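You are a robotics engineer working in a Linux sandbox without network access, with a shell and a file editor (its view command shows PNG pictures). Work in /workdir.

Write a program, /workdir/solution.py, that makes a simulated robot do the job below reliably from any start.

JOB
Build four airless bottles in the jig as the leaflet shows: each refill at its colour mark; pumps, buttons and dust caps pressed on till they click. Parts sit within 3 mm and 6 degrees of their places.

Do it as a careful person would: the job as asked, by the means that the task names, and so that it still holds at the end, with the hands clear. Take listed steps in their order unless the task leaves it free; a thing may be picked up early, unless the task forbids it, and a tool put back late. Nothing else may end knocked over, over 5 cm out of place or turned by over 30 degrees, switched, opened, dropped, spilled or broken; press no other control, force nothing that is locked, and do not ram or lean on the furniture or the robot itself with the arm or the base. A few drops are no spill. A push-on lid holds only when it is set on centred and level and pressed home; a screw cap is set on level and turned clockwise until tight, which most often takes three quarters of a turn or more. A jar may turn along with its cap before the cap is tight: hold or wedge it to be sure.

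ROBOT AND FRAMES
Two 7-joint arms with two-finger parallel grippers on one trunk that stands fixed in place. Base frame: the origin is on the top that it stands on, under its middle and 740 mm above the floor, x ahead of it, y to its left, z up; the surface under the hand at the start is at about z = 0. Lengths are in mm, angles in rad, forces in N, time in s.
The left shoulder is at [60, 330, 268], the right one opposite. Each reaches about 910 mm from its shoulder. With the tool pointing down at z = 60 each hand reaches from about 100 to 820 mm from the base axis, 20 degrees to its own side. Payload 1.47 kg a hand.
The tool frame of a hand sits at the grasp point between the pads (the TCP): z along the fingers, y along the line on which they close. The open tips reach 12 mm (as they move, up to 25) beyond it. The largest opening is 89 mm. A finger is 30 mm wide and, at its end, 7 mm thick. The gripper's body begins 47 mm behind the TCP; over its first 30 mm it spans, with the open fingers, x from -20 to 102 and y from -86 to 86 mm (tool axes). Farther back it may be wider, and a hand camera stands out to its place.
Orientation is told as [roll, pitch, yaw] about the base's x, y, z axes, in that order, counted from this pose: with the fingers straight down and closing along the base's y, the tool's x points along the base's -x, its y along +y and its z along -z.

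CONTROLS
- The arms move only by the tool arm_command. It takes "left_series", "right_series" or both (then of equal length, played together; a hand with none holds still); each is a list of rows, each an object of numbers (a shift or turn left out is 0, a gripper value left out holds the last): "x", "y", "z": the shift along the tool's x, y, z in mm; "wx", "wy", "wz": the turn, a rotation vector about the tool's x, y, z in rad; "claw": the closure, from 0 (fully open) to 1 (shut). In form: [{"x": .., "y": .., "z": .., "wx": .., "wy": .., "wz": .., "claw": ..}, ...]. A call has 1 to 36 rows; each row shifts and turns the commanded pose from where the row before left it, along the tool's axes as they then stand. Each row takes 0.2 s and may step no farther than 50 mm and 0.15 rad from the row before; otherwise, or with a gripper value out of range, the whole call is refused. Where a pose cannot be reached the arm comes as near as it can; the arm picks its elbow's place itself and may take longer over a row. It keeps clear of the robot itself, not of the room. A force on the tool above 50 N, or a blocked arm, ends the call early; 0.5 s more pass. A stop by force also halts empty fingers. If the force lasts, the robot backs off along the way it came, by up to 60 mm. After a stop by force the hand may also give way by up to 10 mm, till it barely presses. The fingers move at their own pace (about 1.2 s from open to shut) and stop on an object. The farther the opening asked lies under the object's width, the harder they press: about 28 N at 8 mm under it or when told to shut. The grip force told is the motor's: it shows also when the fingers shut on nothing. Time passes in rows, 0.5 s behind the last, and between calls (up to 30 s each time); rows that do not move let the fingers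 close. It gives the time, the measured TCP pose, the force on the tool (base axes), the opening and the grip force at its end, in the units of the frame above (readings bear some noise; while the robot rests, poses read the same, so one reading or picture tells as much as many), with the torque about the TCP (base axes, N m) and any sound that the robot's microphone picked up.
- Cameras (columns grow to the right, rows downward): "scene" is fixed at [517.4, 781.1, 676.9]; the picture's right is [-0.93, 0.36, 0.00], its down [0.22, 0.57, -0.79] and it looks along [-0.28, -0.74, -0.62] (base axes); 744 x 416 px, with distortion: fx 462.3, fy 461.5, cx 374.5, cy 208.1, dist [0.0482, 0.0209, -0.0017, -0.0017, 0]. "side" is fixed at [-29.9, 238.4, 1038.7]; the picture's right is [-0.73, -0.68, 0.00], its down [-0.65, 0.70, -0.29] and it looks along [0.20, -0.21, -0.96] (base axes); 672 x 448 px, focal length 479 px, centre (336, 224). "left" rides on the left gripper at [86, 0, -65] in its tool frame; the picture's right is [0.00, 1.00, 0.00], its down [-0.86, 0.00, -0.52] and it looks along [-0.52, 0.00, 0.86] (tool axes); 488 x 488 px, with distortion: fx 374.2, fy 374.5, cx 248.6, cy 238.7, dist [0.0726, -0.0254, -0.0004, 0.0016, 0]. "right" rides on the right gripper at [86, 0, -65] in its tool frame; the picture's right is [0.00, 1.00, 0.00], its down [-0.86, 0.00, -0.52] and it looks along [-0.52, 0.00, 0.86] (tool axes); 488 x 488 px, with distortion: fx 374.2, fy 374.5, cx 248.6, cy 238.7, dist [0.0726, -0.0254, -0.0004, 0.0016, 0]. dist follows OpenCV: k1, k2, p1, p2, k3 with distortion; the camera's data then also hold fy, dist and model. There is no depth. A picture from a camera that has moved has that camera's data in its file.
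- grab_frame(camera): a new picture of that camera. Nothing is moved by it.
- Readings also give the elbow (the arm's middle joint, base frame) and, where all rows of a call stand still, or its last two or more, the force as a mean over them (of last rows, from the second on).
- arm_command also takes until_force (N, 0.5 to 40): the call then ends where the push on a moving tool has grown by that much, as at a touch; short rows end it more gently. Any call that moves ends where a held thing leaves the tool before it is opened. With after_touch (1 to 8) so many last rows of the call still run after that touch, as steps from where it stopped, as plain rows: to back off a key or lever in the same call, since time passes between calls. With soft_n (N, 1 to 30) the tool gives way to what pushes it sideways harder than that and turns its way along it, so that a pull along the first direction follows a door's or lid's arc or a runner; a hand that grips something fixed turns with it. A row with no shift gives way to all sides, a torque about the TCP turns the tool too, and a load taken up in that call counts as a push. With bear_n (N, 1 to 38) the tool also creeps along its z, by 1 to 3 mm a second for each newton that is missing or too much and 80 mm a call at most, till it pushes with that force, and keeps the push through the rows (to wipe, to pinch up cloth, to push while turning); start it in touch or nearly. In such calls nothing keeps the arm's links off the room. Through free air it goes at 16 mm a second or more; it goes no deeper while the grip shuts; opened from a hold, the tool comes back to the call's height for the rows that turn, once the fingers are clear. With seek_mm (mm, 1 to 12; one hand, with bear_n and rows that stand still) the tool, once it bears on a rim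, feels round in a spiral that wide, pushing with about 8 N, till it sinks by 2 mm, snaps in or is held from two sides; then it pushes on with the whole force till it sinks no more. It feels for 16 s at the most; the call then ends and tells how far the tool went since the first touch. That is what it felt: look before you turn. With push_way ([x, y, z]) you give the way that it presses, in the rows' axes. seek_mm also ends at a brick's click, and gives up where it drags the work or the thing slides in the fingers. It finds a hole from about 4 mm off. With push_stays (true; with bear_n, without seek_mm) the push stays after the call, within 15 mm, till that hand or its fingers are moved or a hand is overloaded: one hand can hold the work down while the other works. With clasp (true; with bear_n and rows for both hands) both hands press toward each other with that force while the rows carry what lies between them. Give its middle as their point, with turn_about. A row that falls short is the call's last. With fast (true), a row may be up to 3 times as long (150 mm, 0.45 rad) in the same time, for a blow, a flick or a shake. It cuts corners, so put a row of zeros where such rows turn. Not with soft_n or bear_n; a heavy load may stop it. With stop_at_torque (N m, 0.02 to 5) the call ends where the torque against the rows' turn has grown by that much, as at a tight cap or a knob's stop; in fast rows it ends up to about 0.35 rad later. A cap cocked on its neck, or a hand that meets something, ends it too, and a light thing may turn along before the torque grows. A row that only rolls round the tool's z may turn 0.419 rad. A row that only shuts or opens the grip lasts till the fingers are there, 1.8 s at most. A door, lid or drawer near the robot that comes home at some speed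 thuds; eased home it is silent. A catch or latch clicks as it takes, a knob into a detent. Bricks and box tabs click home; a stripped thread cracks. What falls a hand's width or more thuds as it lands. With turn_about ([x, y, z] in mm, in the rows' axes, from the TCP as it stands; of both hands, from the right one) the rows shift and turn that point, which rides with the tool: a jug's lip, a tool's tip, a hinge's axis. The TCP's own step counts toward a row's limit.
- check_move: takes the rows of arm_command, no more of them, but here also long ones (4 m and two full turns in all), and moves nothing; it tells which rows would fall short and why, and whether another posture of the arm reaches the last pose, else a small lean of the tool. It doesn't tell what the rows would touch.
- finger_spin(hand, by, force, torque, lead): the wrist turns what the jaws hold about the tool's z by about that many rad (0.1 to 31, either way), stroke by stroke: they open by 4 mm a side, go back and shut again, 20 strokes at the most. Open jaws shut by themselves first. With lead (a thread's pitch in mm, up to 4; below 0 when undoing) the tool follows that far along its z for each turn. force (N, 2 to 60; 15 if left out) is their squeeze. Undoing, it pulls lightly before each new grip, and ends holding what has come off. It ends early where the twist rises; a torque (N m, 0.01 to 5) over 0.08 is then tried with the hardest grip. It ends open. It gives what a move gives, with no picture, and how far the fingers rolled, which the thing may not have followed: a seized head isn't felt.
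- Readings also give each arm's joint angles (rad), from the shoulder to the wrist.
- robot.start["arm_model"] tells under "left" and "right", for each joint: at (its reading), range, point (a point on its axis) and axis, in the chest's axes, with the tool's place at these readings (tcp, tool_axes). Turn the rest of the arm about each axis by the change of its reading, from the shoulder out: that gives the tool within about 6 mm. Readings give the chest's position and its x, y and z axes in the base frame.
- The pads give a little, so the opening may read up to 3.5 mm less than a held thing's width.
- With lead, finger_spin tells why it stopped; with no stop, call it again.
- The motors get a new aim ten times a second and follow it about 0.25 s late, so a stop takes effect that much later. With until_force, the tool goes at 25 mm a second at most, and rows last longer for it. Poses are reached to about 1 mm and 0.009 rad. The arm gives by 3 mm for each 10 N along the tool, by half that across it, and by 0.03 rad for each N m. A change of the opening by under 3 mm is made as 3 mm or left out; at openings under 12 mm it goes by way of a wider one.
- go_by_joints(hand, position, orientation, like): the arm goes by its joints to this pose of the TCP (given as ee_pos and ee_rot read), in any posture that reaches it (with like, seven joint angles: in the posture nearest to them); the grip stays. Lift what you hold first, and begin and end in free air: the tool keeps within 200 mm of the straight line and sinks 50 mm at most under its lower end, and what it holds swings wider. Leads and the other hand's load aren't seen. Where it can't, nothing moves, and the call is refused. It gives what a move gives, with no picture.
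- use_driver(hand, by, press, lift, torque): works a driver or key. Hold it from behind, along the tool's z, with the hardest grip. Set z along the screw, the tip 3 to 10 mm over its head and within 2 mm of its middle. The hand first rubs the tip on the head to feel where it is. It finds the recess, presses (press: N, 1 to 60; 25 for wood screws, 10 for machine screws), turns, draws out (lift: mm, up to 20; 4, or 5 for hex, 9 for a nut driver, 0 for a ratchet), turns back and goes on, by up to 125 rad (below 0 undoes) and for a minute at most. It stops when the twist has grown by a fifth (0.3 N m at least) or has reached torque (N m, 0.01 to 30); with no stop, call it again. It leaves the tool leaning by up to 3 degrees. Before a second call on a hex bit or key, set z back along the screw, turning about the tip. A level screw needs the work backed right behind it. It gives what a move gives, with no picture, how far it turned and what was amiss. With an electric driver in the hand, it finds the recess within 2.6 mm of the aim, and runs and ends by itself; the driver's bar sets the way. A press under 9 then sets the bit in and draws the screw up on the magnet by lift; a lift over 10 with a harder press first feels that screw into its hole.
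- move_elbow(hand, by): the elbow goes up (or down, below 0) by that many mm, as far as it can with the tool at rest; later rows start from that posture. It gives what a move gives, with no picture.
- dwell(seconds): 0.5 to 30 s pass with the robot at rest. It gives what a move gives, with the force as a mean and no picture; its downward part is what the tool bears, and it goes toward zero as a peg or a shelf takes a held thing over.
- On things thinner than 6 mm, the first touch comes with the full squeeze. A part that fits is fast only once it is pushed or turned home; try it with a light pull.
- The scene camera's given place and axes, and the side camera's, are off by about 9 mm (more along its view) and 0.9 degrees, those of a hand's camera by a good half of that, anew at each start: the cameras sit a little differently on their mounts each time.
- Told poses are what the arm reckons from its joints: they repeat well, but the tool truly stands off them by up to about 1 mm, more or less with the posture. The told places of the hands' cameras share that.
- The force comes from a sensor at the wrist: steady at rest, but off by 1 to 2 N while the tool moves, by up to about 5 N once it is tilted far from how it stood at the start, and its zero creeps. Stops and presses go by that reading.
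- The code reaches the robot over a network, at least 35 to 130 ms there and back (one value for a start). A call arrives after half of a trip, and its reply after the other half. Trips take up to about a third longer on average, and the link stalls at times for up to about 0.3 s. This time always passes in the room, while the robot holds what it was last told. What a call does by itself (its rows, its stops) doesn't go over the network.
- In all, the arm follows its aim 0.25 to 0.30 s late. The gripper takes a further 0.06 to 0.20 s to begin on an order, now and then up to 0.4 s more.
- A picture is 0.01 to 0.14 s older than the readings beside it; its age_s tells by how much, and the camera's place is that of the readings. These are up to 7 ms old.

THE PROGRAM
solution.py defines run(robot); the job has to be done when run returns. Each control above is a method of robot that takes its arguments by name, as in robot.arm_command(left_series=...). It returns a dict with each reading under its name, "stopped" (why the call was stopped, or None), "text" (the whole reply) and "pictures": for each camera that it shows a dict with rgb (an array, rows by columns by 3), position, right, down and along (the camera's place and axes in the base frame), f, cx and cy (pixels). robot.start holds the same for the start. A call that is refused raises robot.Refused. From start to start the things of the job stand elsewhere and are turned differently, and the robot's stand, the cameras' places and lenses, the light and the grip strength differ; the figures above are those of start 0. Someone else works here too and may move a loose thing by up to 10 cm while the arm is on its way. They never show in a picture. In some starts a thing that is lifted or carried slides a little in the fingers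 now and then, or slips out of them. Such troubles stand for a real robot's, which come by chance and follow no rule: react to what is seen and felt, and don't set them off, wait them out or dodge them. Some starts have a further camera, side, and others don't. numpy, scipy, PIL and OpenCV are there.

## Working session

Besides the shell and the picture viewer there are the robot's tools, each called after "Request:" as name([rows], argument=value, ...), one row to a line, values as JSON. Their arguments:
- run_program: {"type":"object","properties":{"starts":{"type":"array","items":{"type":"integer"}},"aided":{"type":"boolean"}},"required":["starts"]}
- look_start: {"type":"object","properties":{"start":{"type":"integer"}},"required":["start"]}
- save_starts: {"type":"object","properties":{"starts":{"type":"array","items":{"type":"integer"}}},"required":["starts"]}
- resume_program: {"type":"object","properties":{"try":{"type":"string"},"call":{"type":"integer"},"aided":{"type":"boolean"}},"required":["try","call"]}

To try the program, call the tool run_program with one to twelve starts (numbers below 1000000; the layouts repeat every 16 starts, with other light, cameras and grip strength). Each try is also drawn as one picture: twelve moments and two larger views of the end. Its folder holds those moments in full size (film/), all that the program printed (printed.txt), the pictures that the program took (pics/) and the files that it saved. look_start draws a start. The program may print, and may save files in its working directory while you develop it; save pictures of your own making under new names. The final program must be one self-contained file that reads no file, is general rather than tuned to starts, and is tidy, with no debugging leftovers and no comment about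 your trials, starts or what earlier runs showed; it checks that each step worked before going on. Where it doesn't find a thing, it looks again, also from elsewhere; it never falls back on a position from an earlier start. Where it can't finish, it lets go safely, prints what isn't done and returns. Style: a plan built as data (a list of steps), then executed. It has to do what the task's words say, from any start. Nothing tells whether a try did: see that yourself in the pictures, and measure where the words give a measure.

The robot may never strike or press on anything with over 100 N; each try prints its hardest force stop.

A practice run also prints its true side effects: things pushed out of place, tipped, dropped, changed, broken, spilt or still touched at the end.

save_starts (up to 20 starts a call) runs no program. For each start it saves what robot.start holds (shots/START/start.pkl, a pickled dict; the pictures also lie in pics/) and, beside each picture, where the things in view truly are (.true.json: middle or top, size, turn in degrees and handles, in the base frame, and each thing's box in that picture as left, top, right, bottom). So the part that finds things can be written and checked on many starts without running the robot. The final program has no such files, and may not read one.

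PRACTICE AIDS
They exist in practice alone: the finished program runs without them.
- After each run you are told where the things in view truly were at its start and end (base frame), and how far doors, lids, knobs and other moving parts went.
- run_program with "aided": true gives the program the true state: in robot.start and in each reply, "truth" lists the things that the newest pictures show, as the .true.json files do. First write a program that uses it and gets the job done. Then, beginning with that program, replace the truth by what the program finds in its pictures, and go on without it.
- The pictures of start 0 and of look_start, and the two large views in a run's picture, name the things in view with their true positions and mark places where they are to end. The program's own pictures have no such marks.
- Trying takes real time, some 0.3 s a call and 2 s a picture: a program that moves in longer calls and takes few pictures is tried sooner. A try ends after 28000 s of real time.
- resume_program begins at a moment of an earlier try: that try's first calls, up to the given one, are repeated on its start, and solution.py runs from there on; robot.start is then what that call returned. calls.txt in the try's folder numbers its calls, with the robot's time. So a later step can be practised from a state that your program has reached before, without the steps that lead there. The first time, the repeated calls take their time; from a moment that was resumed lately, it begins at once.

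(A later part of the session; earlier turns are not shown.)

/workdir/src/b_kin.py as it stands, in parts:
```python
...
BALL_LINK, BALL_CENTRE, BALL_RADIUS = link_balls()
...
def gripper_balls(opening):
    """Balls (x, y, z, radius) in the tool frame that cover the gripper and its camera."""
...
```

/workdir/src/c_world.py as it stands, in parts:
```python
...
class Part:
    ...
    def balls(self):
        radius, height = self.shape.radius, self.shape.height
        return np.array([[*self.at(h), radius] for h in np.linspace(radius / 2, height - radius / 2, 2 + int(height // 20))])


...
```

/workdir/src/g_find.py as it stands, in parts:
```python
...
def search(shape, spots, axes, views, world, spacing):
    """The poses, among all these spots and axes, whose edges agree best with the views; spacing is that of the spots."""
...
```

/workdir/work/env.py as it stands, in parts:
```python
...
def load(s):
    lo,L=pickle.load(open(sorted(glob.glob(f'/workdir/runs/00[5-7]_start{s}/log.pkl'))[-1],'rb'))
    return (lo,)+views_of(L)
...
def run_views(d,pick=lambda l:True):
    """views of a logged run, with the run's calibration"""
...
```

```bash
cd /workdir && cat work/t_dbg.py work/t_dbg3.py work/t_plan.py work/env.py work/z_dev.py work/sum.sh work/par.sh; cat runs/026_start29/out.txt | tail -50
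```

```text
exec(open('/workdir/work/t_plan.py').read())
def from_run(run,n):
    W,rig,V=run_views(run,lambda l:l['n']==n); v=V[0]; restore(W,rig,v)
    rig.robot=Sim(rig.state)
    for a in rig.arms.values(): a.held=None; a.aim=a.told
    for a in sorted(rig.arms.values(),key=lambda a:a is not v.arm): a.park()
    return W,rig
if __name__=='__main__' and len(sys.argv)==1:
  for n in (296,684):
    W,rig=from_run('023_start5',n)
    p=[p for p in W.loose if p.colour=='yellow'][0]; print(D(p))
    for spare in (18,9,5):
      for g in grips(REFILL,(1.57,1.25,1.9,2.2,2.45,0.9,-1.25,-1.9),True):
        picks=p.frame@ROLLS@g; room=np.minimum(W.room_for(picks,gripper_balls(26.1),[p]),W.room_for(picks,gripper_balls(26.1+spare)))
        if room.max()>0:
            i=room.argmax(); a=rig.arms['left']
            print(spare,'pitch',round(np.degrees(angle(g[:3,2],-UP))),g[:3,3].round(0),'n',(room>0).sum(),'room',room.max().round(1),picks[i][:3,2],len(a.best_postures(picks[i],gripper_balls(26.1+spare))),a.approach(picks[i],110*UP,gripper_balls(26.1+spare)) is not None)
if len(sys.argv)>1 and sys.argv[1]=='b':
  for n in (296,684):
    W,rig=from_run('023_start5',n); p=[p for p in W.loose if p.colour=='yellow'][0]; notes=[]
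    bring(rig,seat_of(W,REFILL,1),notes); print(notes)
import sys; A=sys.argv[1:]; sys.argv=['x','none']
exec(open('/workdir/work/t_dbg.py').read())
W,rig=from_run('026_start29',234)
p=[p for p in W.loose if p.colour=='green'][0]; rig.care=Care(0,(9,))
def selfgap(a,q,load):
    c,r,l=a.balls(q,load); o,i=l>4,l<3
    d=np.linalg.norm(c[:,o,None]-c[:,None,i],axis=-1)-r[o][:,None]-r[i]; return d.min((1,2))
shape=REFILL; top=69; tip=tip_reach(26); heights=np.arange(.5,top); res=[]
for pitch,low,depth,aside in itertools.product((1.9,2.05,2.2,2.35,2.5,2.6,-1.9,-2.2,-2.4),(4,10,18),(6,2,-2),(0,8,-8,13,-13)):
    axes=tool_axes(0,pitch); g=pose(axes,low*UP-(tip-depth)*axes[:,2]+aside*axes[:,0])
    x,_,z=place(inverse(g),heights[:,None]*UP).T; bearing=((abs(x)<15)&(z<tip)&(z>tip-39)).sum()
    if bearing<7: continue
    picks=p.frame@ROLLS@g; load=gripper_balls(35.1)
    room=np.minimum(W.room_for(picks,gripper_balls(26.1),[p]),W.room_for(picks,load))
    for i in np.flatnonzero(room>0):
        for h,a in rig.arms.items():
            Q=postures_for(h,picks[i])
            if len(Q):
                Q=Q[a.clearance(Q,load)>0]
                if len(Q): s=selfgap(a,Q,load); res.append((s.max(),h,pitch,low,depth,aside,bearing,picks[i][:3,2].round(2),room[i].round(1),Q[s.argmax()].round(1),(s>24).sum()))
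res.sort(key=lambda r:-r[0]); seen=set()
for r in res:
    k=(r[1],r[2],tuple(r[7]))
    if k not in seen and len(seen)<14: seen.add(k); print(*r)
exec(open('/workdir/work/env.py').read())
import os,copy
class Sim:
    class Refused(Exception): pass
    def __init__(s,st): s.start=st
    def go_by_joints(s,hand,position,orientation,like): return {hand+'_joint angles':like,hand+'_ee_pos':position,hand+'_ee_rot':orientation,'stopped':None}
D=lambda p:f"{p.shape.name}{np.int32(p.centre)}{'' if p.upright else p.axis.round(1)}"
def make(s):
    d,m,order=pickle.load(open(f'/workdir/work/cache{s}.pkl','rb')); W=World(*d); W.colours=order
    W.loose=[unpk(p) for p in pickle.load(open(f'/workdir/work/parts{s}.pkl','rb'))]
    st=pickle.load(open(f'/workdir/shots/{s}/start.pkl','rb')); rig=Rig(Sim(st),W)
    for a in rig.arms.values(): a.park()
    return W,rig
def bring(rig,seat,notes,only=None):
    W=rig.world
    for k in range(5):
        t=time.time()
        try: m=choose_move(rig,seat) if only is None else next_move(rig,[only],seat)
        except Trouble as e: notes.append(f'FAIL {e} '+' '.join(D(p) for p in ([only] if only else W.loose) if p.shape is seat.shape and p.colour==seat.colour)); return
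        m,final=m; a=m.arm; q=np.array([m.above_pick,m.above_goal]); flag=''
        try:
            a.go(m.above_pick); rig.state[a.hand+'_grip_width']=2*m.part.shape.radius; a.held=m.part.carried(inverse(m.part.frame@m.at_pick)); W.loose.remove(m.part); a.go(m.above_goal)
        except NoWay as e: flag=' NOROUTE '+str(a.held is not None)
        a.held=None
        if m.part in W.loose: W.loose.remove(m.part)
        if not final or flag or time.time()-t>12 or m.at_pick[2,2]>-.95: notes.append(f"{a.hand[0]} {D(m.part)} {'seat' if final else ('up%.0f'%np.degrees(angle(m.goal.axis,UP))) if m.goal.axis[2]>.5 else 'lay'} p{np.degrees(angle(m.at_pick[:3,2],-UP)):.0f} o{m.opening-2*m.part.shape.radius:.0f} {time.time()-t:.0f}s{flag}")
        if final: W.fitted.append(seat); return
        m.goal=part_at(m.goal.shape,np.r_[m.goal.centre[:2],10+(m.goal.shape.height/2 if m.goal.axis[2]>.5 else m.goal.shape.radius)],UP if m.goal.axis[2]>.5 else m.goal.axis); m.goal.colour=m.part.colour; m.goal.score=.8; W.loose.append(m.goal); only=only and m.goal
    notes.append('FAIL loops')
if __name__=='__main__' and len(sys.argv)>1 and sys.argv[1].isdigit():
  for s in map(int,sys.argv[1:]):
    W,rig=make(s); notes=[]
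    for p in W.loose:
        if s==9 and p.shape is SHELL and not p.upright: p.foot,p.axis=p.at(74),-p.axis
    for shape in SHAPES:
        for hole in range(4): bring(rig,seat_of(W,shape,hole),notes)
    for n in notes: print(s,n)
import sys,glob,pickle,time,json
for f in sorted(glob.glob('/workdir/src/[a-x]_*.py')): exec(compile(open(f).read(),f,'exec'))
np.set_printoptions(suppress=True,precision=2,linewidth=170)
class FakeRobot:
    def __init__(s,r): s.start=r
def views_of(L,W=None):
    rig=Rig(FakeRobot(L[0][2]),W); V=[]
    for tag,h,r,p in L:
        rig.state=dict(r); v=View(p,rig.arms[h]); v.tag=tag; v.read=r; V.append(v)
    return rig.arms,V
def load(s):
    lo,L=pickle.load(open(sorted(glob.glob(f'/workdir/runs/00[5-7]_start{s}/log.pkl'))[-1],'rb'))
    return (lo,)+views_of(L)
def truth(s):
    T={}
    for f in glob.glob(f'/workdir/shots/{s%16}/pics/*.true.json'):
        for t in json.load(open(f))['things']: T[(t['name'],tuple(t['centre']))]=t
    return list(T.values())
def montage(ims,cols,path='/workdir/work/m.png'):
    H=max(i.shape[0] for i in ims); W=max(i.shape[1] for i in ims); rows=(len(ims)+cols-1)//cols
    M=np.zeros((rows*H,cols*W,3),np.uint8)
    for k,i in enumerate(ims): M[k//cols*H:k//cols*H+i.shape[0],k%cols*W:k%cols*W+i.shape[1]]=i
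    cv2.imwrite(path,M[:,:,::-1])
STARTS=[s for s in range(16) if glob.glob(f'/workdir/runs/00[5-7]_start{s}/log.pkl')]
def setup(s):
    import os
    lo,arms,V=load(s); c=f'/workdir/work/cache{s}.pkl'
    if os.path.exists(c):
        d,m,order=pickle.load(open(c,'rb')); W=World(*d)
        for h in m: arms[h].mount,arms[h].slack=m[h]
        for v in V: v.follow_calibration()
    else:
        J,order=find_jig(V); W=World(lo,lo+MAT_SIZE,calibrate(V,J,order)); measure_mat(V,W); print(s,'leaflet',measure_leaflet(V,W),W.leaflet[:3,3]-W.jig[:3,3],rotvec(W.leaflet[:3,:3]),W.mat_low-W.jig[:2,3],W.mat_high-W.jig[:2,3])
        pickle.dump(((W.mat_low,W.mat_high,W.jig,W.leaflet),{h:(a.mount,a.slack) for h,a in arms.items()},order),open(c,'wb'))
    return W,arms,V
def crop(v,parts,c,half=45,size=240,draw=True,gamma=0.7):
    px=v.project(np.array(c,float)); h=half*v.focal[0]/np.linalg.norm(v.eye-c); k=size/(2*h)
    M=np.array([[k,0,size/2-k*px[0]],[0,k,size/2-k*px[1]]]); im=cv2.warpAffine((255*(v.rgb/255.)**gamma).astype(np.uint8),M,(size,size),flags=cv2.INTER_CUBIC)
    for p,col in zip(parts if draw else [],[(255,0,0),(0,255,255),(255,255,0),(255,0,255)]*9):
        pts,t,w=visible_edges(p,v,outline_plan(p.shape,3),[])
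        for q in v.project(pts[w>.15])@M[:,:2].T+M[:,2]: cv2.circle(im,(int(round(q[0])),int(round(q[1]))),0,col,1)
    return im
def unpk(p): return None if p is None else Part(SHAPES[p[0]],*p[1:])
def run_views(d,pick=lambda l:True):
    """views of a logged run, with the run's calibration"""
    d=d if d.startswith('/') else sorted(glob.glob(f'/workdir/runs/{d}*'))[-1]
    L,w,m=pickle.load(open(d+'/log.pkl','rb')); W=World(*w); rig=Rig(FakeRobot(L[0]['state']),W); V=[]
    for h in m: rig.arms[h].mount,rig.arms[h].slack=m[h]
    files=[f for f in sorted(glob.glob(d+'/pics/*.png'),key=lambda f:int(f.split('/')[-1].split('_')[0])) if not f.split('/')[-1].startswith('000')]
    for l,f in zip(L,files):
        if not pick(l): continue
        rig.state=dict(l['state']); v=View(dict(l['cam'],rgb=cv2.imread(f)[:,:,::-1]),rig.arms[l['hand']]); v.log=l; v.n=l['n']; v.file=f; V.append(v)
    return W,rig,V
def restore(W,rig,v):
    l=v.log; rig.state=dict(l['state']); W.loose=[unpk(p) for p in l['loose']]; W.fitted=[unpk(p) for p in l['fitted']]; v.arm.held=unpk(l['held'])


# ---- development logging (not part of the final program)
import pickle, time, traceback, sys
_LOG, _OUT, _N, _RIG = [], open('out.txt', 'w'), [0], []
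np.set_printoptions(suppress=True, precision=2, linewidth=200)
def P(*x): print(f"[{_N[0]:4d} {_RIG[0].state['t'] if _RIG else 0:6.1f}]", *x, file=_OUT, flush=True)
def _pk(p): return None if p is None else (SHAPES.index(p.shape), p.foot.copy(), p.axis.copy(), p.colour, p.score)
def _d(x):
    if isinstance(x, Part): return f"{x.shape.name}{x.centre.round(1)}{'' if x.axis[2] > .9999 else x.axis.round(3)}{x.colour or ''}({x.score:.2f}{np.round(x.evidence, 1) if hasattr(x, 'evidence') else ''})"
    if isinstance(x, Arm): return x.hand
    if isinstance(x, Move): return f"Move({x.arm.hand} {_d(x.part)} -> {_d(x.goal)} pitch {np.degrees(angle(x.at_pick[:3, 2], -UP)):.0f} open {x.opening} toolz {(x.part.frame @ x.at_pick)[:3, 2]})"
    if isinstance(x, Shape): return x.name
    if isinstance(x, (list, tuple)): return '[' + ' '.join(_d(y) for y in x if not isinstance(y, View)) + ']'
    if isinstance(x, np.ndarray) and x.size < 8: return str(x.round(2))
    if isinstance(x, (bool, int, str, np.bool_)) or x is None: return str(x)
    if isinstance(x, Trouble): return str(x)
    if isinstance(x, float): return f'{x:.2f}'
    return ''
_call = Rig.call
def _logged(self, control, **a):
    if not _RIG: _RIG.append(self)
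    try: r = _call(self, control, **a); _N[0] += 1
    except self.robot.Refused as e:
        P('REFUSED', control, e, {h: x.posture for h, x in self.arms.items()}, a.get('hand'), np.array(a.get('like', 0)), np.array(a.get('position', 0))); raise
    h = a.get('hand') or a.get('camera') or ('left' if 'left_series' in a else 'right')
    if control == 'grab_frame' and h in self.arms:
        W = self.world; stack = [f.name for f in traceback.extract_stack() if not f.name.startswith(('_', '<'))]
        _LOG.append(dict(n=_N[0], hand=h, stack=stack[-6:], state={k: v for k, v in self.state.items() if k not in ('pictures', 'text')},
            cam={k: v for k, v in r['pictures'][h].items() if k != 'rgb'}, held=_pk(self.arms[h].held), loose=[_pk(p) for p in W.loose], fitted=[_pk(p) for p in W.fitted]))
    elif control != 'go_by_joints' or r['stopped']:
        arm = self.arms[h]; rows = a.get(h + '_series', [])
        P('      .', h[0], len(rows), {k: v for k, v in a.items() if k in ('until_force', 'bear_n', 'seek_mm')} or '', arm.tool[:3, 3].round(1), 'F', arm.reading('ft_force').round(1), 'w', arm.opening, r.get('heard', ''), (r['stopped'] or '')[:110],
          ' '.join(l for l in r['text'].split('\n') if not l.startswith(('left_', 'right', 't:', 'chest', 'left j', 'stopped', 'taken', 'heard')))[:200])
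    return r
Rig.call = _logged
_DEPTH = [0]
def _trace(name):
    f = globals()[name]
    def _g(*a, **k):
        t = time.process_time(); P(' ' * _DEPTH[0] + '>', name, *[_d(x) for x in a]); _DEPTH[0] += 1
        try: r = f(*a, **k)
        except Exception as e:
            _DEPTH[0] -= 1; P(' ' * _DEPTH[0] + '!', name, type(e).__name__, e); raise
        _DEPTH[0] -= 1
        extra = ''
        if name == 'measure_hold': extra = _d(a[0].held)
        if name == 'confirm': extra = _d(a[1])
        if name == 'review': extra = _d([p for p in a[0].world.loose if np.linalg.norm(p.centre - a[1]) < 45])
        if name in ('take_stock',): extra = '\n' + '\n'.join('        ' + _d(p) for p in sorted(a[0].world.loose, key=lambda p: SHAPES.index(p.shape)))
        P(' ' * _DEPTH[0] + '<', name, _d(r), extra, f'{time.process_time() - t:.1f}s'); return r
    globals()[name] = _g
for _name in 'measure_workplace take_stock review find_parts choose_move pick confirm measure_hold aim insert push set_down press_with_fingertips fit_part check_seat search_jig find_on_jig check_bottles seen_on_seat feel_way_in put_aside look_round'.split():
    if _name in globals(): _trace(_name)
_run = run
def run(robot):
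    try: _run(robot)
    except Exception: P(traceback.format_exc()); print(traceback.format_exc()[-300:])
    R = _RIG[0]; W = R.world
    pickle.dump((_LOG, (W.mat_low, W.mat_high, W.jig, W.leaflet, W.colours), {h: (a.mount, a.slack) for h, a in R.arms.items()}), open('log.pkl', 'wb'))
# short summary of runs: troubles, odd parts, pecks
for d in "$@"; do for r in runs/$d*; do echo "== $r $(tail -1 $r/calls.txt | cut -d' ' -f1,2) fitted $(grep -c '< fit_part' $r/out.txt) snaps $(grep -c ' snap' $r/out.txt) setdowns $(grep -c '> set_down' $r/out.txt) refused $(grep -c REFUSED $r/out.txt)"; grep -E '^\[[^]]*\] +! fit_part|< feel_way_in \[ ?-?([1-9]|0\.[0-9])|< feel_way_in \[[ -]*0\. +-?[0-9]\.[0-9]|< press|< find_on_jig|> put_aside|Error|DROP' $r/out.txt | grep -v 'injected' | sed 's/stopped in row [0-9]* ([a-z ]*)://; s/; the commanded.*//; s/  */ /g; s/! fit_part Trouble/!/' | cut -c1-130; done; done
export OMP_NUM_THREADS=1 OPENBLAS_NUM_THREADS=1
p=$1; shift; a=(); b=(); i=0; for s in "$@"; do if [ $((i%2)) = 0 ]; then a+=($s); else b+=($s); fi; i=$((i+1)); done
python3 $p ${a[@]} > /tmp/a.txt 2>&1 & python3 $p ${b[@]} > /tmp/b.txt 2>&1; wait
cat /tmp/a.txt /tmp/b.txt | sed 's/np.float64//g' | grep -v -e leaflet -e '^$' | cut -c1-260
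[ 535  913.8]   < confirm None refill[ 98.2 413.2  13.1][-1.   -0.06  0.  ]green(0.74) 0.1s
[ 536  915.1]       . l 3  [119.6 426.9  90.7] F [-0.9 -0.2 -0.6] w 31.5   left hand out of reach, approached as far as the arm can: row 3 (row 3: the arm would meet the robot's body; short by 14.0 mm and 0.0 rad)
[ 536  915.1]  ! pick NoWay the left arm fell short of its aim
[ 536  915.1] ! fit_part NoWay the left arm fell short of its aim
[ 537  919.7]       . l 20 {'until_force': 20} [120.1 427.5 129.9] F [-1.1 -0.3 -0.6] w 31.5   
[ 541  926.8] > fit_part  5 refill 2
[ 541  926.8]  > look_round  [239.49 201.4   59.6 ]
[ 549  935.1]  < look_round []  0.2s
[ 549  935.1]  > seen_on_seat refill[239.5 201.4  59.6]green(0.00) [] 
[ 549  935.1]  < seen_on_seat None  0.3s
[ 595  992.7]  > take_stock  []
[ 595  992.7]   > find_parts []  [shell[239.3  77.4  53. ](0.00) shell[239.4 139.4  53. ](0.00) shell[239.5 201.4  53. ](0.00) shell[239.6 263.4  53. ](0.00) refill[239.3  77.4  59.6]blue(0.00) refill[239.4 139.4  59.6]yellow(0.00)]
[ 595  992.7]   < find_parts [[button[ 414.5 -224.    18.3](0.87[ 0.  -0.7]) refill[359.6 448.4  49.6]pink(0.86) dust cap[ 297.5 -228.    26.4](0.85[0. 0.]) dust cap[ 229.4 -232.2   26.4](0.82[ 0.1 -0.1]) refill[ 98.4 413.2  13. ][-1.   -0.06  0.  ]green(0.77) button[410.7 -72.7  18.3](0.76[ 0.  -0.9]) pump[427.  272.5  27.8](0.76) pump[426.3  24.6  27.8](0.74) pump[340.2  61.8  27.8](0.73) dust cap[ 496.1 -230.    16.6][ 0.99 -0.1   0.  ](0.72[0. 0.]) button[112.3  53.9   8.3](0.71[ 0.  -1.1]) button[ 261.4 -146.5   18.3](0.70[ 0.  -0.4]) pump[206.4 -45.4  27.8](0.69) dust cap[ 117.5 -172.8   16.4](0.68[ 0.2 -0.2])] []]  5.8s
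[ 595  992.7]   > look_round  [ 98.44 413.23  13.03] [-1.   -0.06  0.  ]
[ 595  992.7]   < look_round []  0.9s
[ 595  992.7]   > review  [ 98.44 413.23  13.03] []
[ 595  992.7]    > find_parts []  [button[ 414.5 -224.    18.3](0.87[ 0.  -0.7]) refill[359.6 448.4  49.6]pink(0.86) dust cap[ 297.5 -228.    26.4](0.85[0. 0.]) dust cap[ 229.4 -232.2   26.4](0.82[ 0.1 -0.1]) button[410.7 -72.7  18.3](0.76[ 0.  -0.9]) pump[427.  272.5  27.8](0.76) pump[426.3  24.6  27.8](0.74) pump[340.2  61.8  27.8](0.73) dust cap[ 496.1 -230.    16.6][ 0.99 -0.1   0.  ](0.72[0. 0.]) button[112.3  53.9   8.3](0.71[ 0.  -1.1]) button[ 261.4 -146.5   18.3](0.70[ 0.  -0.4]) pump[206.4 -45.4  27.8](0.69) dust cap[ 117.5 -172.8   16.4](0.68[ 0.2 -0.2]) shell[239.3  77.4  53. ](0.00) shell[239.4 139.4  53. ](0.00) shell[239.5 201.4  53. ](0.00) shell[239.6 263.4  53. ](0.00) refill[239.3  77.4  59.6]blue(0.00) refill[239.4 139.4  59.6]yellow(0.00)] [ 43.44 358.23] [153.44 468.23] [[ 2 1500] [ 3 130] [ 4 70]]
[ 595  992.7]    < find_parts [[refill[ 99.1 413.1  13. ][-1.   -0.06  0.  ]green(0.83)] []]  0.2s
[ 595  992.7]   < review None [refill[ 99.1 413.1  13. ][-1.   -0.06  0.  ]green(0.83)] 0.2s
[ 595  992.7]   > look_round  [ 496.09 -230.     16.6 ] [ 0.99 -0.1   0.  ]
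[ 602 1008.4]   < look_round []  0.2s
[ 602 1008.4]   > review  [ 496.09 -230.     16.6 ] []
[ 602 1008.4]    > find_parts []  [button[ 414.5 -224.    18.3](0.87[ 0.  -0.7]) refill[359.6 448.4  49.6]pink(0.86) dust cap[ 297.5 -228.    26.4](0.85[0. 0.]) dust cap[ 229.4 -232.2   26.4](0.82[ 0.1 -0.1]) button[410.7 -72.7  18.3](0.76[ 0.  -0.9]) pump[427.  272.5  27.8](0.76) pump[426.3  24.6  27.8](0.74) pump[340.2  61.8  27.8](0.73) button[112.3  53.9   8.3](0.71[ 0.  -1.1]) button[ 261.4 -146.5   18.3](0.70[ 0.  -0.4]) pump[206.4 -45.4  27.8](0.69) dust cap[ 117.5 -172.8   16.4](0.68[ 0.2 -0.2]) refill[ 99.1 413.1  13. ][-1.   -0.06  0.  ]green(0.83) shell[239.3  77.4  53. ](0.00) shell[239.4 139.4  53. ](0.00) shell[239.5 201.4  53. ](0.00) shell[239.6 263.4  53. ](0.00) refill[239.3  77.4  59.6]blue(0.00) refill[239.4 139.4  59.6]yellow(0.00)] [ 441.09 -285.  ] [ 551.09 -175.  ] [[ 2 1500] [ 3 130] [ 4 70]]
[ 602 1008.4]    < find_parts [[dust cap[ 496.3 -230.1   16.5][ 0.99 -0.1   0.  ](0.70[ 0.2 -0.2])] []]  0.6s
[ 602 1008.4]   < review None [dust cap[ 496.3 -230.1   16.5][ 0.99 -0.1   0.  ](0.70[ 0.2 -0.2])] 0.6s
[ 602 1008.4]  < take_stock None 
        refill[359.6 448.4  49.6]pink(0.86)
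        refill[ 99.1 413.1  13. ][-1.   -0.06  0.  ]green(0.83)
        pump[427.  272.5  27.8](0.76)
        pump[426.3  24.6  27.8](0.74)
        pump[340.2  61.8  27.8](0.73)
        pump[206.4 -45.4  27.8](0.69)
        button[ 414.5 -224.    18.3](0.87[ 0.  -0.7])
        button[410.7 -72.7  18.3](0.76[ 0.  -0.9])
        button[112.3  53.9   8.3](0.71[ 0.  -1.1])
        button[ 261.4 -146.5   18.3](0.70[ 0.  -0.4])
        dust cap[ 297.5 -228.    26.4](0.85[0. 0.])
        dust cap[ 229.4 -232.2   26.4](0.82[ 0.1 -0.1])
        dust cap[ 117.5 -172.8   16.4](0.68[ 0.2 -0.2])
        dust cap[ 496.3 -230.1   16.5][ 0.99 -0.1   0.  ](0.70[ 0.2 -0.2]) 7.7s
[ 602 1008.4]  > choose_move  refill[239.5 201.4  59.6]green(0.00)
[ 602 1008.4]  < choose_move [Move(left refill[ 99.1 413.1  13. ][-1.   -0.06  0.  ]green(0.83) -> refill[358.7 351.3  23. ][-0.5  -0.87  0.  ](0.00) pitch 90 open 31.6 toolz [ 0.02 -0.26 -0.97]) False]  25.1s
[ 602 1008.4]  > pick Move(left refill[ 99.1 413.1  13. ][-1.   -0.06  0.  ]green(0.83) -> refill[358.7 351.3  23. ][-0.5  -0.87  0.  ](0.00) pitch 90 open 31.6 toolz [ 0.02 -0.26 -0.97])
[ 608 1046.5]       . l 1  [120.9 433.5 136.8] F [-0.6  0.4 -0.9] w 31.5   
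[ 608 1046.5]   > confirm left refill[ 99.1 413.1  13. ][-1.   -0.06  0.  ]green(0.83)
[ 609 1046.5]   < confirm None refill[ 98.1 413.2  13. ][-1.   -0.06  0.  ]green(0.76) 0.1s
[ 610 1047.8]       . l 3  [120.  427.3  91.1] F [-0.6  0.1 -0.7] w 31.5   left hand out of reach, approached as far as the arm can: row 3 (row 3: the arm would meet the robot's body; short by 14.0 mm and 0.0 rad)
[ 610 1047.8]  ! pick NoWay the left arm fell short of its aim
[ 610 1047.8] ! fit_part NoWay the left arm fell short of its aim
[ 611 1052.7]       . l 20 {'until_force': 20} [120.5 427.  128.1] F [-0.6  0.2 -0.8] w 31.5   
```

```bash
cd /workdir && cat src/b_kin.py; ls runs/026_start29; ls runs/026_start29/film; grep -E "REFUSED|fell short|choose_move \[" runs/026_start29/out.txt | cut -c1-330 | tail -22
```

```text
# ---------------------------------------------------------------------------------- the arms' shape
# All of it is given for the right arm, stretched upward on its foot. The left arm is its mirror image.

FOOT = np.array([60.0, -330.0, 0.0])
JOINT_POINTS = np.array([[0, 0, 268], [0, 0, 268], [0, 0, 561], [52.5, 0, 561], [-25, 0, 903.5], [-25, 0, 903.5], [-101, 0, 1000.5]])
TOOL_AT_ZERO = pose(np.diag([-1.0, -1.0, 1.0]), [-101, 0, 1150.4])
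JOINT_LOW = np.array([-3.054, -2.024, -3.054, -0.052, -3.054, -1.658, -3.054])
JOINT_HIGH = np.array([3.054, 2.059, 3.054, 3.159, 3.054, 3.106, 3.054])
JOINT_MARGIN = np.array([0.1, 0.1, 0.1, 0.04, 0.1, 0.1, 0.12])
MIRROR = {"right": np.eye(4), "left": np.diag([1.0, -1.0, 1.0, 1.0])}
CAMERA_MOUNT = pose(np.array([[0, 1, 0], [-0.8562, 0, -0.5166], [-0.5166, 0, 0.8562]]).T, [86.3, 0, -64.2])

# Capsules round the links: link, one end, other end, radius.
LINK_CAPSULES = [
    (0, (0, 0, 0), (0, 0, 150), 50), (1, (0, 0, 200), (0, 0, 268), 54),
    (2, (0, 68, 268), (0, 68, 365), 54), (2, (0, 0, 375), (0, 0, 375), 50),
    (3, (0, 0, 440), (5, 0, 500), 46), (3, (52, 32, 561), (52, -40, 561), 52),
    (4, (52, -78, 561), (-20, -68, 648), 50), (4, (-25, -10, 655), (-25, 0, 755), 46),
    (5, (-25, -25, 800), (-25, -52, 903), 42), (6, (-25, 22, 903), (-101, 0, 913), 46),
    (6, (-62, 0, 950), (-62, 0, 950), 38), (6, (-101, 0, 950), (-101, 0, 985), 44)]


def link_balls():
    balls = []
    for link, a, b, radius in LINK_CAPSULES:
        count = 1 + math.ceil(np.linalg.norm(np.subtract(b, a)) / 45)
        balls += [(link, *centre, radius) for centre in np.linspace(a, b, count)]
    balls = np.array(balls)
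    return balls[:, 0].astype(int), balls[:, 1:4], balls[:, 4]


BALL_LINK, BALL_CENTRE, BALL_RADIUS = link_balls()


def tip_reach(opening):
    """How far the fingertips stand beyond the TCP at this opening."""
    return float(np.interp(opening, [0, 15, 35, 50, 62, 75, 89], [24.2, 25, 24.7, 23.2, 21, 17.5, 12]))


def gripper_balls(opening):
    """Balls (x, y, z, radius) in the tool frame that cover the gripper and its camera."""
    tip, half = tip_reach(opening), opening / 2
    knuckle_y = np.interp(opening, [0, 35, 45, 89], [46, 61, 66, 78])
    knuckle_z = np.interp(opening, [0, 35, 45, 89], [-44, -47, -51, -68])
    side = [(x, half + 3.5, tip - back, 4) for x in (-11.5, -4, 4, 11.5) for back in (3.7, 10)]
    side += [(x, half + 6.8, tip - back, 7.5) for x in (-8, 0, 8) for back in (19, 32)]
    side += [(0, half + 11, tip - 44, 12), (0, (half + 11 + knuckle_y) / 2, (tip - 44 + knuckle_z) / 2, 12), (0, knuckle_y, knuckle_z, 13)]
    side += [(x, y, -58, 14) for x in (-11, 11) for y in (14, 42)]
    side += [(0, 29, -80, 31), (0, 22, -115, 37), (-47, 8, -93, 17), (-47, 8, -111, 17)]
    middle = [(96, 0, -84, 24), (66, 0, -106, 13), (48, 0, -118, 13)]
    return np.array(side + [(x, -y, z, r) for x, y, z, r in side] + middle, float)


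def axis_turns(index, angles):
    """Rotation matrices about z (even joints) or y (odd joints)."""
    cos, sin = np.cos(angles), np.sin(angles)
    out = np.tile(np.eye(3), (len(angles), 1, 1))
    i, j = (0, 1) if index % 2 == 0 else (2, 0)
    out[:, i, i], out[:, j, j], out[:, j, i], out[:, i, j] = cos, cos, sin, -sin
    return out


def link_frames(hand, postures):
    """For each posture, the motions of the foot and the seven links away from the stretched pose."""
    postures = np.atleast_2d(postures)
    frames = np.empty((len(postures), 8, 4, 4))
    frames[:, 0] = MIRROR[hand] @ pose(origin=FOOT)
    for i, point in enumerate(JOINT_POINTS):
        joint = np.tile(np.eye(4), (len(postures), 1, 1))
        joint[:, :3, :3] = axis_turns(i, postures[:, i])
        joint[:, :3, 3] = point - joint[:, :3, :3] @ point
        frames[:, i + 1] = frames[:, i] @ joint
    return frames


def tool_poses(hand, frames):
    return frames[:, 7] @ TOOL_AT_ZERO @ MIRROR[hand]


def tool_pose(hand, posture):
    return tool_poses(hand, link_frames(hand, posture))[0]


def tool_error(hand, joints, slack):
    """Where the tool truly stands in its told frame when the joints are off their readings by slack."""
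    told, true = tool_poses(hand, link_frames(hand, [joints, joints + slack]))
    return inverse(told) @ true


def postures_for(hand, target):
    """Postures within the joint limits that reach the target, one set for each angle of the last joint."""
    last = pose(origin=-FOOT) @ MIRROR[hand] @ target @ MIRROR[hand] @ inverse(TOOL_AT_ZERO)
    q7 = np.tile(np.arange(-2.92, 2.93, 0.04), 2)
    wrist_axes = last[:3, :3] @ axis_turns(6, -q7)
    reach = place(last, JOINT_POINTS[6]) - wrist_axes @ (JOINT_POINTS[6] - JOINT_POINTS[5]) - JOINT_POINTS[0]
    upper, fore = JOINT_POINTS[3] - JOINT_POINTS[0], JOINT_POINTS[5] - JOINT_POINTS[3]
    bend = ((reach ** 2).sum(1) - upper @ upper - fore @ fore) / (2 * np.linalg.norm(upper) * np.linalg.norm(fore))
    q4 = angle(upper, fore) + np.arccos(np.clip(bend, -1, 1))
    elbow = axis_turns(3, q4)
    line, line_now, hinge = unit(upper + elbow @ fore), unit(reach), wrist_axes[:, :, 1]
    along = (elbow[:, :, 2] * line).sum(1)
    aside = elbow[:, :, 2] - along[:, None] * line
    hinge_along = (hinge * line_now).sum(1)
    hinge_aside = hinge - hinge_along[:, None] * line_now
    cos = -along * hinge_along / np.maximum(np.linalg.norm(aside, axis=1) * np.linalg.norm(hinge_aside, axis=1), 1e-9)
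    sin = np.sqrt(np.clip(1 - cos ** 2, 0, 1)) * np.repeat([1, -1], len(q7) // 2)
    aside_now = cos[:, None] * unit(hinge_aside) + sin[:, None] * np.cross(line_now, unit(hinge_aside))
    arm = np.stack([line_now, aside_now, np.cross(line_now, aside_now)], 2) @ np.stack([line, unit(aside), np.cross(line, unit(aside))], 1)
    wrist = (arm @ elbow).transpose(0, 2, 1) @ wrist_axes
    found = np.column_stack([
        np.arctan2(arm[:, 1, 2], arm[:, 0, 2]), np.arccos(np.clip(arm[:, 2, 2], -1, 1)), np.arctan2(arm[:, 2, 1], -arm[:, 2, 0]),
        q4, np.arctan2(-wrist[:, 0, 1], wrist[:, 1, 1]), np.arctan2(-wrist[:, 2, 0], wrist[:, 2, 2]), q7])
    found = found[(bend < 0.985) & (bend > -1) & (abs(cos) <= 1)]
    flipped = found * [1, -1, 1, 1, 1, 1, 1] - np.pi * np.sign(found) * [1, 0, 1, 0, 0, 0, 0]
    found = np.vstack([found, flipped])
    return found[within_limits(found)]


def within_limits(postures, share=1.0):
    return ((postures > JOINT_LOW + share * JOINT_MARGIN) & (postures < JOINT_HIGH - share * JOINT_MARGIN)).all(-1)


def follow(hand, posture, target):
    """The postures passed when the tool goes straight to the target with least joint motion; None if it can't."""
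    start = tool_pose(hand, posture)
    length = np.linalg.norm(target[:3, 3] - start[:3, 3]) + 200 * np.linalg.norm(rotvec(start[:3, :3].T @ target[:3, :3]))
    count, path = max(1, math.ceil(length / 12)), [np.array(posture, float)]
    handed = np.linalg.det(MIRROR[hand])
    for i in range(1, count + 1):
        aim, q = between(start, target, i / count), path[-1]
        for _ in range(2):
            frames = link_frames(hand, q)
            now = tool_poses(hand, frames)[0]
            axes = handed * np.array([frames[0, j, :3, 2 - j % 2] for j in range(7)])
            points = np.array([place(frames[0, j], JOINT_POINTS[j]) for j in range(7)])
            jacobian = np.vstack([np.cross(axes, now[:3, 3] - points).T, 200 * axes.T])
            error = np.r_[aim[:3, 3] - now[:3, 3], 200 * rotvec(aim[:3, :3] @ now[:3, :3].T)]
            q = q + jacobian.T @ np.linalg.solve(jacobian @ jacobian.T + 4 * np.eye(6), error)
        if np.linalg.norm(error) > 4 or not within_limits(q, 0.3) or abs(q - path[-1]).max() > 0.3:
            return None
        path.append(q)
calls.txt
film
film.png
log.pkl
out.txt
pics
printed.txt
solution.py
00_0s.png
01_38s.png
02_72s.png
03_94s.png
04_165s.png
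05_232s.png
06_321s.png
07_463s.png
08_662s.png
09_808s.png
10_947s.png
11_1060s.png
[ 237  376.1] REFUSED go_by_joints it found no way there; nothing moved {'left': array([-0.1 , -1.  , -0.49,  2.88, -0.37,  1.53,  2.31]), 'right': array([-0.07, -0.6 , -0.1 ,  1.86, -0.07,  1.87, -2.27])} left [-0.27 -1.11 -0.61  2.96 -0.43  1.66  2.77] [113.22 419.53 138.87]
[ 238  377.2] REFUSED go_by_joints it found no way there; nothing moved {'left': array([-0.19, -1.06, -0.54,  2.92, -0.4 ,  1.59,  2.53]), 'right': array([-0.07, -0.6 , -0.1 ,  1.86, -0.07,  1.87, -2.27])} left [-0.27 -1.11 -0.61  2.96 -0.43  1.66  2.77] [113.22 419.53 138.87]
[ 239  378.1] REFUSED go_by_joints it found no way there; nothing moved {'left': array([-0.25, -1.07, -0.55,  2.94, -0.4 ,  1.61,  2.63]), 'right': array([-0.07, -0.6 , -0.1 ,  1.86, -0.07,  1.87, -2.27])} left [-0.27 -1.11 -0.61  2.96 -0.43  1.66  2.77] [113.22 419.53 138.87]
[ 240  379.0] REFUSED go_by_joints it found no way there; nothing moved {'left': array([-0.27, -1.09, -0.57,  2.96, -0.41,  1.63,  2.69]), 'right': array([-0.07, -0.6 , -0.11,  1.86, -0.07,  1.87, -2.27])} left [-0.27 -1.11 -0.61  2.96 -0.43  1.66  2.77] [113.22 419.53 138.87]
[ 303  467.7]  < choose_move [Move(left refill[ 99.  413.4  13. ][-1.   -0.06  0.  ]green(0.85) -> refill[358.7 351.3  23. ][-0.5   0.87  0.  ](0.00) pitch 90 open 31.6 toolz [ 0.02 -0.26 -0.97]) False]  23.7s
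[ 311  506.3]  ! pick NoWay the left arm fell short of its aim
[ 311  506.3] ! fit_part NoWay the left arm fell short of its aim
[ 377  596.8]  < choose_move [Move(left refill[ 98.5 413.3  13.1][-1.   -0.06  0.  ]green(0.81) -> refill[358.7 351.3  23. ][-0.5  -0.87  0.  ](0.00) pitch 109 open 35.1 toolz [-0.31 -0.26 -0.91]) False]  27.0s
[ 388  643.5]  ! pick NoWay the left arm fell short of its aim
[ 388  643.5] ! fit_part NoWay the left arm fell short of its aim
[ 455  736.2]  < choose_move [Move(left refill[ 97.9 413.4  13. ][-1.   -0.06  0.  ]green(0.79) -> refill[358.7 351.3  23. ][-0.5   0.87  0.  ](0.00) pitch 140 open 35.1 toolz [-0.77 -0.05 -0.64]) False]  27.6s
[ 460  777.8] REFUSED go_by_joints it found no way there; nothing moved {'left': array([ 1.66,  0.71, -1.93,  2.76,  0.15,  1.53,  2.43]), 'right': array([-0.07, -0.6 , -0.11,  1.86, -0.06,  1.87, -2.27])} left [ 1.84  0.67 -2.14  2.84  0.11  1.52  2.5 ] [120.02 414.84 132.79]
[ 461  778.6] REFUSED go_by_joints it found no way there; nothing moved {'left': array([ 1.7 ,  0.74, -1.98,  2.8 ,  0.17,  1.53,  2.41]), 'right': array([-0.07, -0.6 , -0.11,  1.86, -0.06,  1.87, -2.27])} left [ 1.84  0.67 -2.14  2.84  0.11  1.52  2.5 ] [120.02 414.84 132.79]
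[ 462  779.5] REFUSED go_by_joints it found no way there; nothing moved {'left': array([ 1.74,  0.75, -2.02,  2.82,  0.17,  1.54,  2.41]), 'right': array([-0.07, -0.6 , -0.11,  1.86, -0.06,  1.87, -2.27])} left [ 1.84  0.67 -2.14  2.84  0.11  1.52  2.5 ] [120.02 414.84 132.79]
[ 462  779.5] REFUSED go_by_joints it found no way there; nothing moved {'left': array([ 1.74,  0.75, -2.02,  2.82,  0.17,  1.54,  2.41]), 'right': array([-0.07, -0.6 , -0.11,  1.86, -0.06,  1.87, -2.27])} left [ 1.82  0.68 -2.12  2.83  0.11  1.52  2.49] [122.24 415.77 133.29]
[ 463  780.4] REFUSED go_by_joints it found no way there; nothing moved {'left': array([ 1.74,  0.75, -2.02,  2.82,  0.17,  1.54,  2.41]), 'right': array([-0.07, -0.6 , -0.11,  1.86, -0.06,  1.87, -2.27])} left [ 1.82  0.68 -2.12  2.83  0.11  1.52  2.49] [122.24 415.77 133.29]
[ 528  871.2]  < choose_move [Move(left refill[ 99.  413.2  13.1][-1.   -0.06  0.  ]green(0.85) -> refill[374.7 175.3  23. ][ 0.5  -0.87  0.  ](0.00) pitch 90 open 31.6 toolz [ 0.02 -0.26 -0.97]) False]  23.7s
[ 536  915.1]  ! pick NoWay the left arm fell short of its aim
[ 536  915.1] ! fit_part NoWay the left arm fell short of its aim
[ 602 1008.4]  < choose_move [Move(left refill[ 99.1 413.1  13. ][-1.   -0.06  0.  ]green(0.83) -> refill[358.7 351.3  23. ][-0.5  -0.87  0.  ](0.00) pitch 90 open 31.6 toolz [ 0.02 -0.26 -0.97]) False]  25.1s
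[ 610 1047.8]  ! pick NoWay the left arm fell short of its aim
[ 610 1047.8] ! fit_part NoWay the left arm fell short of its aim
```

View /workdir/runs/026_start29/film/10_947s.png

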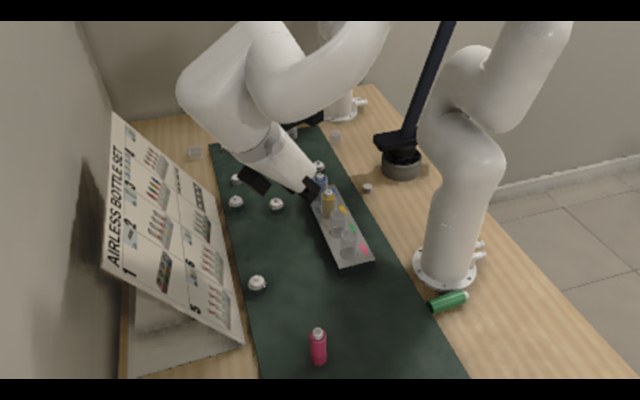

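```bash
cd /workdir && python3 - <<'E'
exec(open('/workdir/work/env.py').read())
W,rig,V=run_views('026_start29',lambda l:l['n']==234 or l['n']==535 or l['n']==385)
print(W.mat_low,W.mat_high)
E
grep -n "" runs/026_start29/out.txt | sed -n '/^[0-9]*:\[ 37[7-9]/,/! fit_part/p' | cut -c1-250 | head -30; ls runs/026_start29/pics | wc -l
```

```text
[ 137.68 -269.71] [457.68 610.29]
313:[ 377  596.8]   < look_round []  0.2s
314:[ 377  596.8]   > review  [ 496.13 -229.8    16.49] []
315:[ 377  596.8]    > find_parts []  [refill[359.3 448.7  49.6]pink(0.86) button[ 414.5 -224.    18.3](0.86[ 0.  -0.7]) dust cap[ 297.7 -228.1   26.4](0.85[0. 0.]) dust cap[ 229.4 -232.2   26.4](0.83[ 0.1 -0.1]) button[ 261.5 -146.5   18.3](0.77[ 0.
316:[ 377  596.8]    < find_parts [[dust cap[ 496.2 -230.1   16.4][ 0.99 -0.1   0.  ](0.71[ 0.2 -0.2])] []]  0.6s
317:[ 377  596.8]   < review None [dust cap[ 496.2 -230.1   16.4][ 0.99 -0.1   0.  ](0.71[ 0.2 -0.2])] 0.6s
318:[ 377  596.8]  < take_stock None 
319:        refill[359.3 448.7  49.6]pink(0.86)
320:        refill[ 98.5 413.3  13.1][-1.   -0.06  0.  ]green(0.81)
321:        pump[426.5  24.6  27.8](0.76)
322:        pump[427.2 272.8  27.8](0.76)
323:        pump[340.3  61.8  27.8](0.73)
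324:        pump[206.4 -45.4  27.8](0.71)
325:        button[ 414.5 -224.    18.3](0.86[ 0.  -0.7])
326:        button[ 261.5 -146.5   18.3](0.77[ 0.  -0.4])
327:        button[410.7 -72.7  18.3](0.77[ 0. -1.])
328:        button[112.5  53.8   8.3](0.72[ 0.  -1.1])
329:        dust cap[ 297.7 -228.1   26.4](0.85[0. 0.])
330:        dust cap[ 229.4 -232.2   26.4](0.83[ 0.1 -0.1])
331:        dust cap[ 117.6 -172.8   16.4](0.68[ 0.2 -0.2])
332:        dust cap[ 496.2 -230.1   16.4][ 0.99 -0.1   0.  ](0.71[ 0.2 -0.2]) 7.1s
333:[ 377  596.8]  > choose_move  refill[239.5 201.4  59.6]green(0.00)
334:[ 377  596.8]  < choose_move [Move(left refill[ 98.5 413.3  13.1][-1.   -0.06  0.  ]green(0.81) -> refill[358.7 351.3  23. ][-0.5  -0.87  0.  ](0.00) pitch 109 open 35.1 toolz [-0.31 -0.26 -0.91]) False]  27.0s
335:[ 377  596.8]  > pick Move(left refill[ 98.5 413.3  13.1][-1.   -0.06  0.  ]green(0.81) -> refill[358.7 351.3  23. ][-0.5  -0.87  0.  ](0.00) pitch 109 open 35.1 toolz [-0.31 -0.26 -0.91])
336:[ 386  642.4]       . l 1  [113.5 419.8 139.2] F [-0.3  0.  -0.4] w 35.0   
337:[ 386  642.4]   > confirm left refill[ 98.5 413.3  13.1][-1.   -0.06  0.  ]green(0.81)
338:[ 387  642.4]   < confirm None refill[ 96.7 412.5  13. ][-1.   -0.06  0.  ]green(0.77) 0.1s
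339:[ 388  643.5]       . l 3  [112.5 419.9 119.1] F [-0.3 -0.2 -0.4] w 35.0   left hand out of reach, approached as far as the arm can: row 2 (row 2: the arm would meet the robot's body; short by 19.0 mm and 0.0 rad)
340:[ 388  643.5]  ! pick NoWay the left arm fell short of its aim
341:[ 388  643.5] ! fit_part NoWay the left arm fell short of its aim
384
```

```bash
cd /workdir && cat > work/t_self.py <<'E'
exec(open('/workdir/work/env.py').read())
import re
def selfgap(a,q,load):
    c,r,l=a.balls(q,load); o,i=l>4,l<3
    d=np.linalg.norm(c[:,o,None]-c[:,None,i],axis=-1)-r[o][:,None]-r[i]; k=np.unravel_index(d[0].argmin(),d[0].shape)
    return d.min(), l[o][k[0]], (load[k[0]-((l>4)&(l<7)).sum()] if l[o][k[0]]==7 else ''), l[i][k[1]], BALL_CENTRE[k[1]]
W,rig,V=run_views('026_start29',lambda l:l['n']==234)
seen=set()
for f in sorted(glob.glob('/workdir/runs/02[3-6]*/out.txt')):
    for line in open(f):
        if 'REFUSED go_by' in line:
            m=re.search(r"'left': array\(\[(.*?)\]\), 'right': array\(\[(.*?)\]\)} (\w+) \[(.*?)\]",line)
            h=m[3]; q=np.array([float(x) for x in m[1 if h=='left' else 2].split(',')]); like=np.array([float(x) for x in m[4].split()])
            a=rig.arms[h]; g0=selfgap(a,q,gripper_balls(40)); g1=selfgap(a,like,gripper_balls(40)); g2=selfgap(a,like,gripper_balls(89))
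            if g1[0]<45: print(f.split('/')[-2],h,round(g0[0]),'->',round(g1[0]),round(g2[0]),*g1[1:])
lo=[]
for d in sorted(glob.glob('/workdir/runs/02[3-6]*/log.pkl')):
    L=pickle.load(open(d,'rb'))[0]
    for l in L:
        a=rig.arms[l['hand']]; q=np.array(l['state'][a.hand+'_joint angles']); g=selfgap(a,q,gripper_balls(l['state'][a.hand+'_grip_width']))
        if g[0]<27: lo.append((round(g[0],1),d.split('/')[-2],l['n'],l['stack'][-3],round(selfgap(a,q,gripper_balls(89))[0]),*g[1:]))
for x in sorted(lo,key=lambda x:x[0])[:22]: print(*x)
E
python3 work/t_self.py
```

```text
026_start29 left 77 -> 16 5 7 [  0.  -63.5 -49.   13. ] 1 [  0.   0. 200.]
026_start29 left 39 -> 16 5 7 [  0.  -63.5 -49.   13. ] 1 [  0.   0. 200.]
026_start29 left 28 -> 16 5 7 [  0.  -63.5 -49.   13. ] 1 [  0.   0. 200.]
026_start29 left 23 -> 16 5 7 [  0.  -63.5 -49.   13. ] 1 [  0.   0. 200.]
026_start29 left 18 -> 16 5 7 [  0.  -63.5 -49.   13. ] 1 [  0.   0. 200.]
026_start29 left 35 -> 17 8 7 [ 11.5 -23.5  20.5   4. ] 0 [  0.    0.  112.5]
026_start29 left 26 -> 17 8 7 [ 11.5 -23.5  20.5   4. ] 0 [  0.    0.  112.5]
026_start29 left 20 -> 17 8 7 [ 11.5 -23.5  20.5   4. ] 0 [  0.    0.  112.5]
026_start29 left 20 -> 21 11 7 [ 11.5 -23.5  20.5   4. ] 0 [  0.    0.  112.5]
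026_start29 left 20 -> 21 11 7 [ 11.5 -23.5  20.5   4. ] 0 [  0.    0.  112.5]
16.2 026_start29 387 pick 6 7 [  0. -61. -47.  13.] 1 [  0.   0. 200.]
18.8 026_start29 535 pick 12 7 [  0.  -59.5 -46.7  13. ] 1 [  0.   0. 200.]
19.0 026_start29 310 pick 13 7 [  0.  -59.5 -46.7  13. ] 1 [  0.   0. 200.]
19.2 026_start29 609 pick 13 7 [  0.  -59.5 -46.7  13. ] 1 [  0.   0. 200.]
21.2 024_start16 112 look_round 21 7 [ 96.   0. -84.  24.] 2 [  0.  68. 268.]
21.5 023_start5 329 survey 17 7 [  0.   -65.25 -50.4   13.  ] 1 [  0.   0. 268.]
21.6 023_start5 325 survey 22 7 [-47.   8. -93.  17.] 1 [  0.   0. 268.]
22.4 023_start9 1154 survey 16 7 [  0.   -62.7  -48.36  13.  ] 1 [  0.   0. 268.]
22.5 024_start9 281 survey 16 7 [  0.   -62.95 -48.56  13.  ] 1 [  0.   0. 268.]
22.6 024_start16 418 pick 23 7 [ -47.    8. -111.   17.] 1 [  0.   0. 200.]
22.6 026_start30 96 look_round 23 7 [ 96.   0. -84.  24.] 2 [  0.  68. 268.]
22.7 024_start18 218 pick 21 7 [  0.   -61.35 -47.28  13.  ] 1 [  0.   0. 234.]
22.8 023_start9 707 survey 16 7 [  0.   -62.7  -48.36  13.  ] 1 [  0.   0. 268.]
22.9 023_start7 657 fit_part 14 7 [  0.    67.72 -53.43  13.  ] 1 [  0.   0. 200.]
22.9 024_start19 235 pick 23 7 [ -47.   -8. -111.   17.] 1 [  0.   0. 234.]
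23.1 024_start24 481 look_round 23 7 [ 96.   0. -84.  24.] 1 [  0.   0. 234.]
23.1 024_start24 494 look_round 23 5  2 [  0.    68.   332.67]
23.4 024_start19 233 pick 23 7 [-47.  -8. -93.  17.] 1 [  0.   0. 268.]
24.0 024_start24 474 look_round 17 7 [  0.   -59.67 -46.73  13.  ] 1 [  0.   0. 200.]
24.2 026_start29 76 survey 24 7 [ 11.5  -47.95   8.34   4.  ] 2 [  0.  68. 268.]
24.3 024_start24 30 survey 24 7 [ 11.5  -47.9    8.38   4.  ] 1 [  0.   0. 234.]
24.3 024_start24 328 look_round 24 5  2 [  0.    68.   332.67]
```

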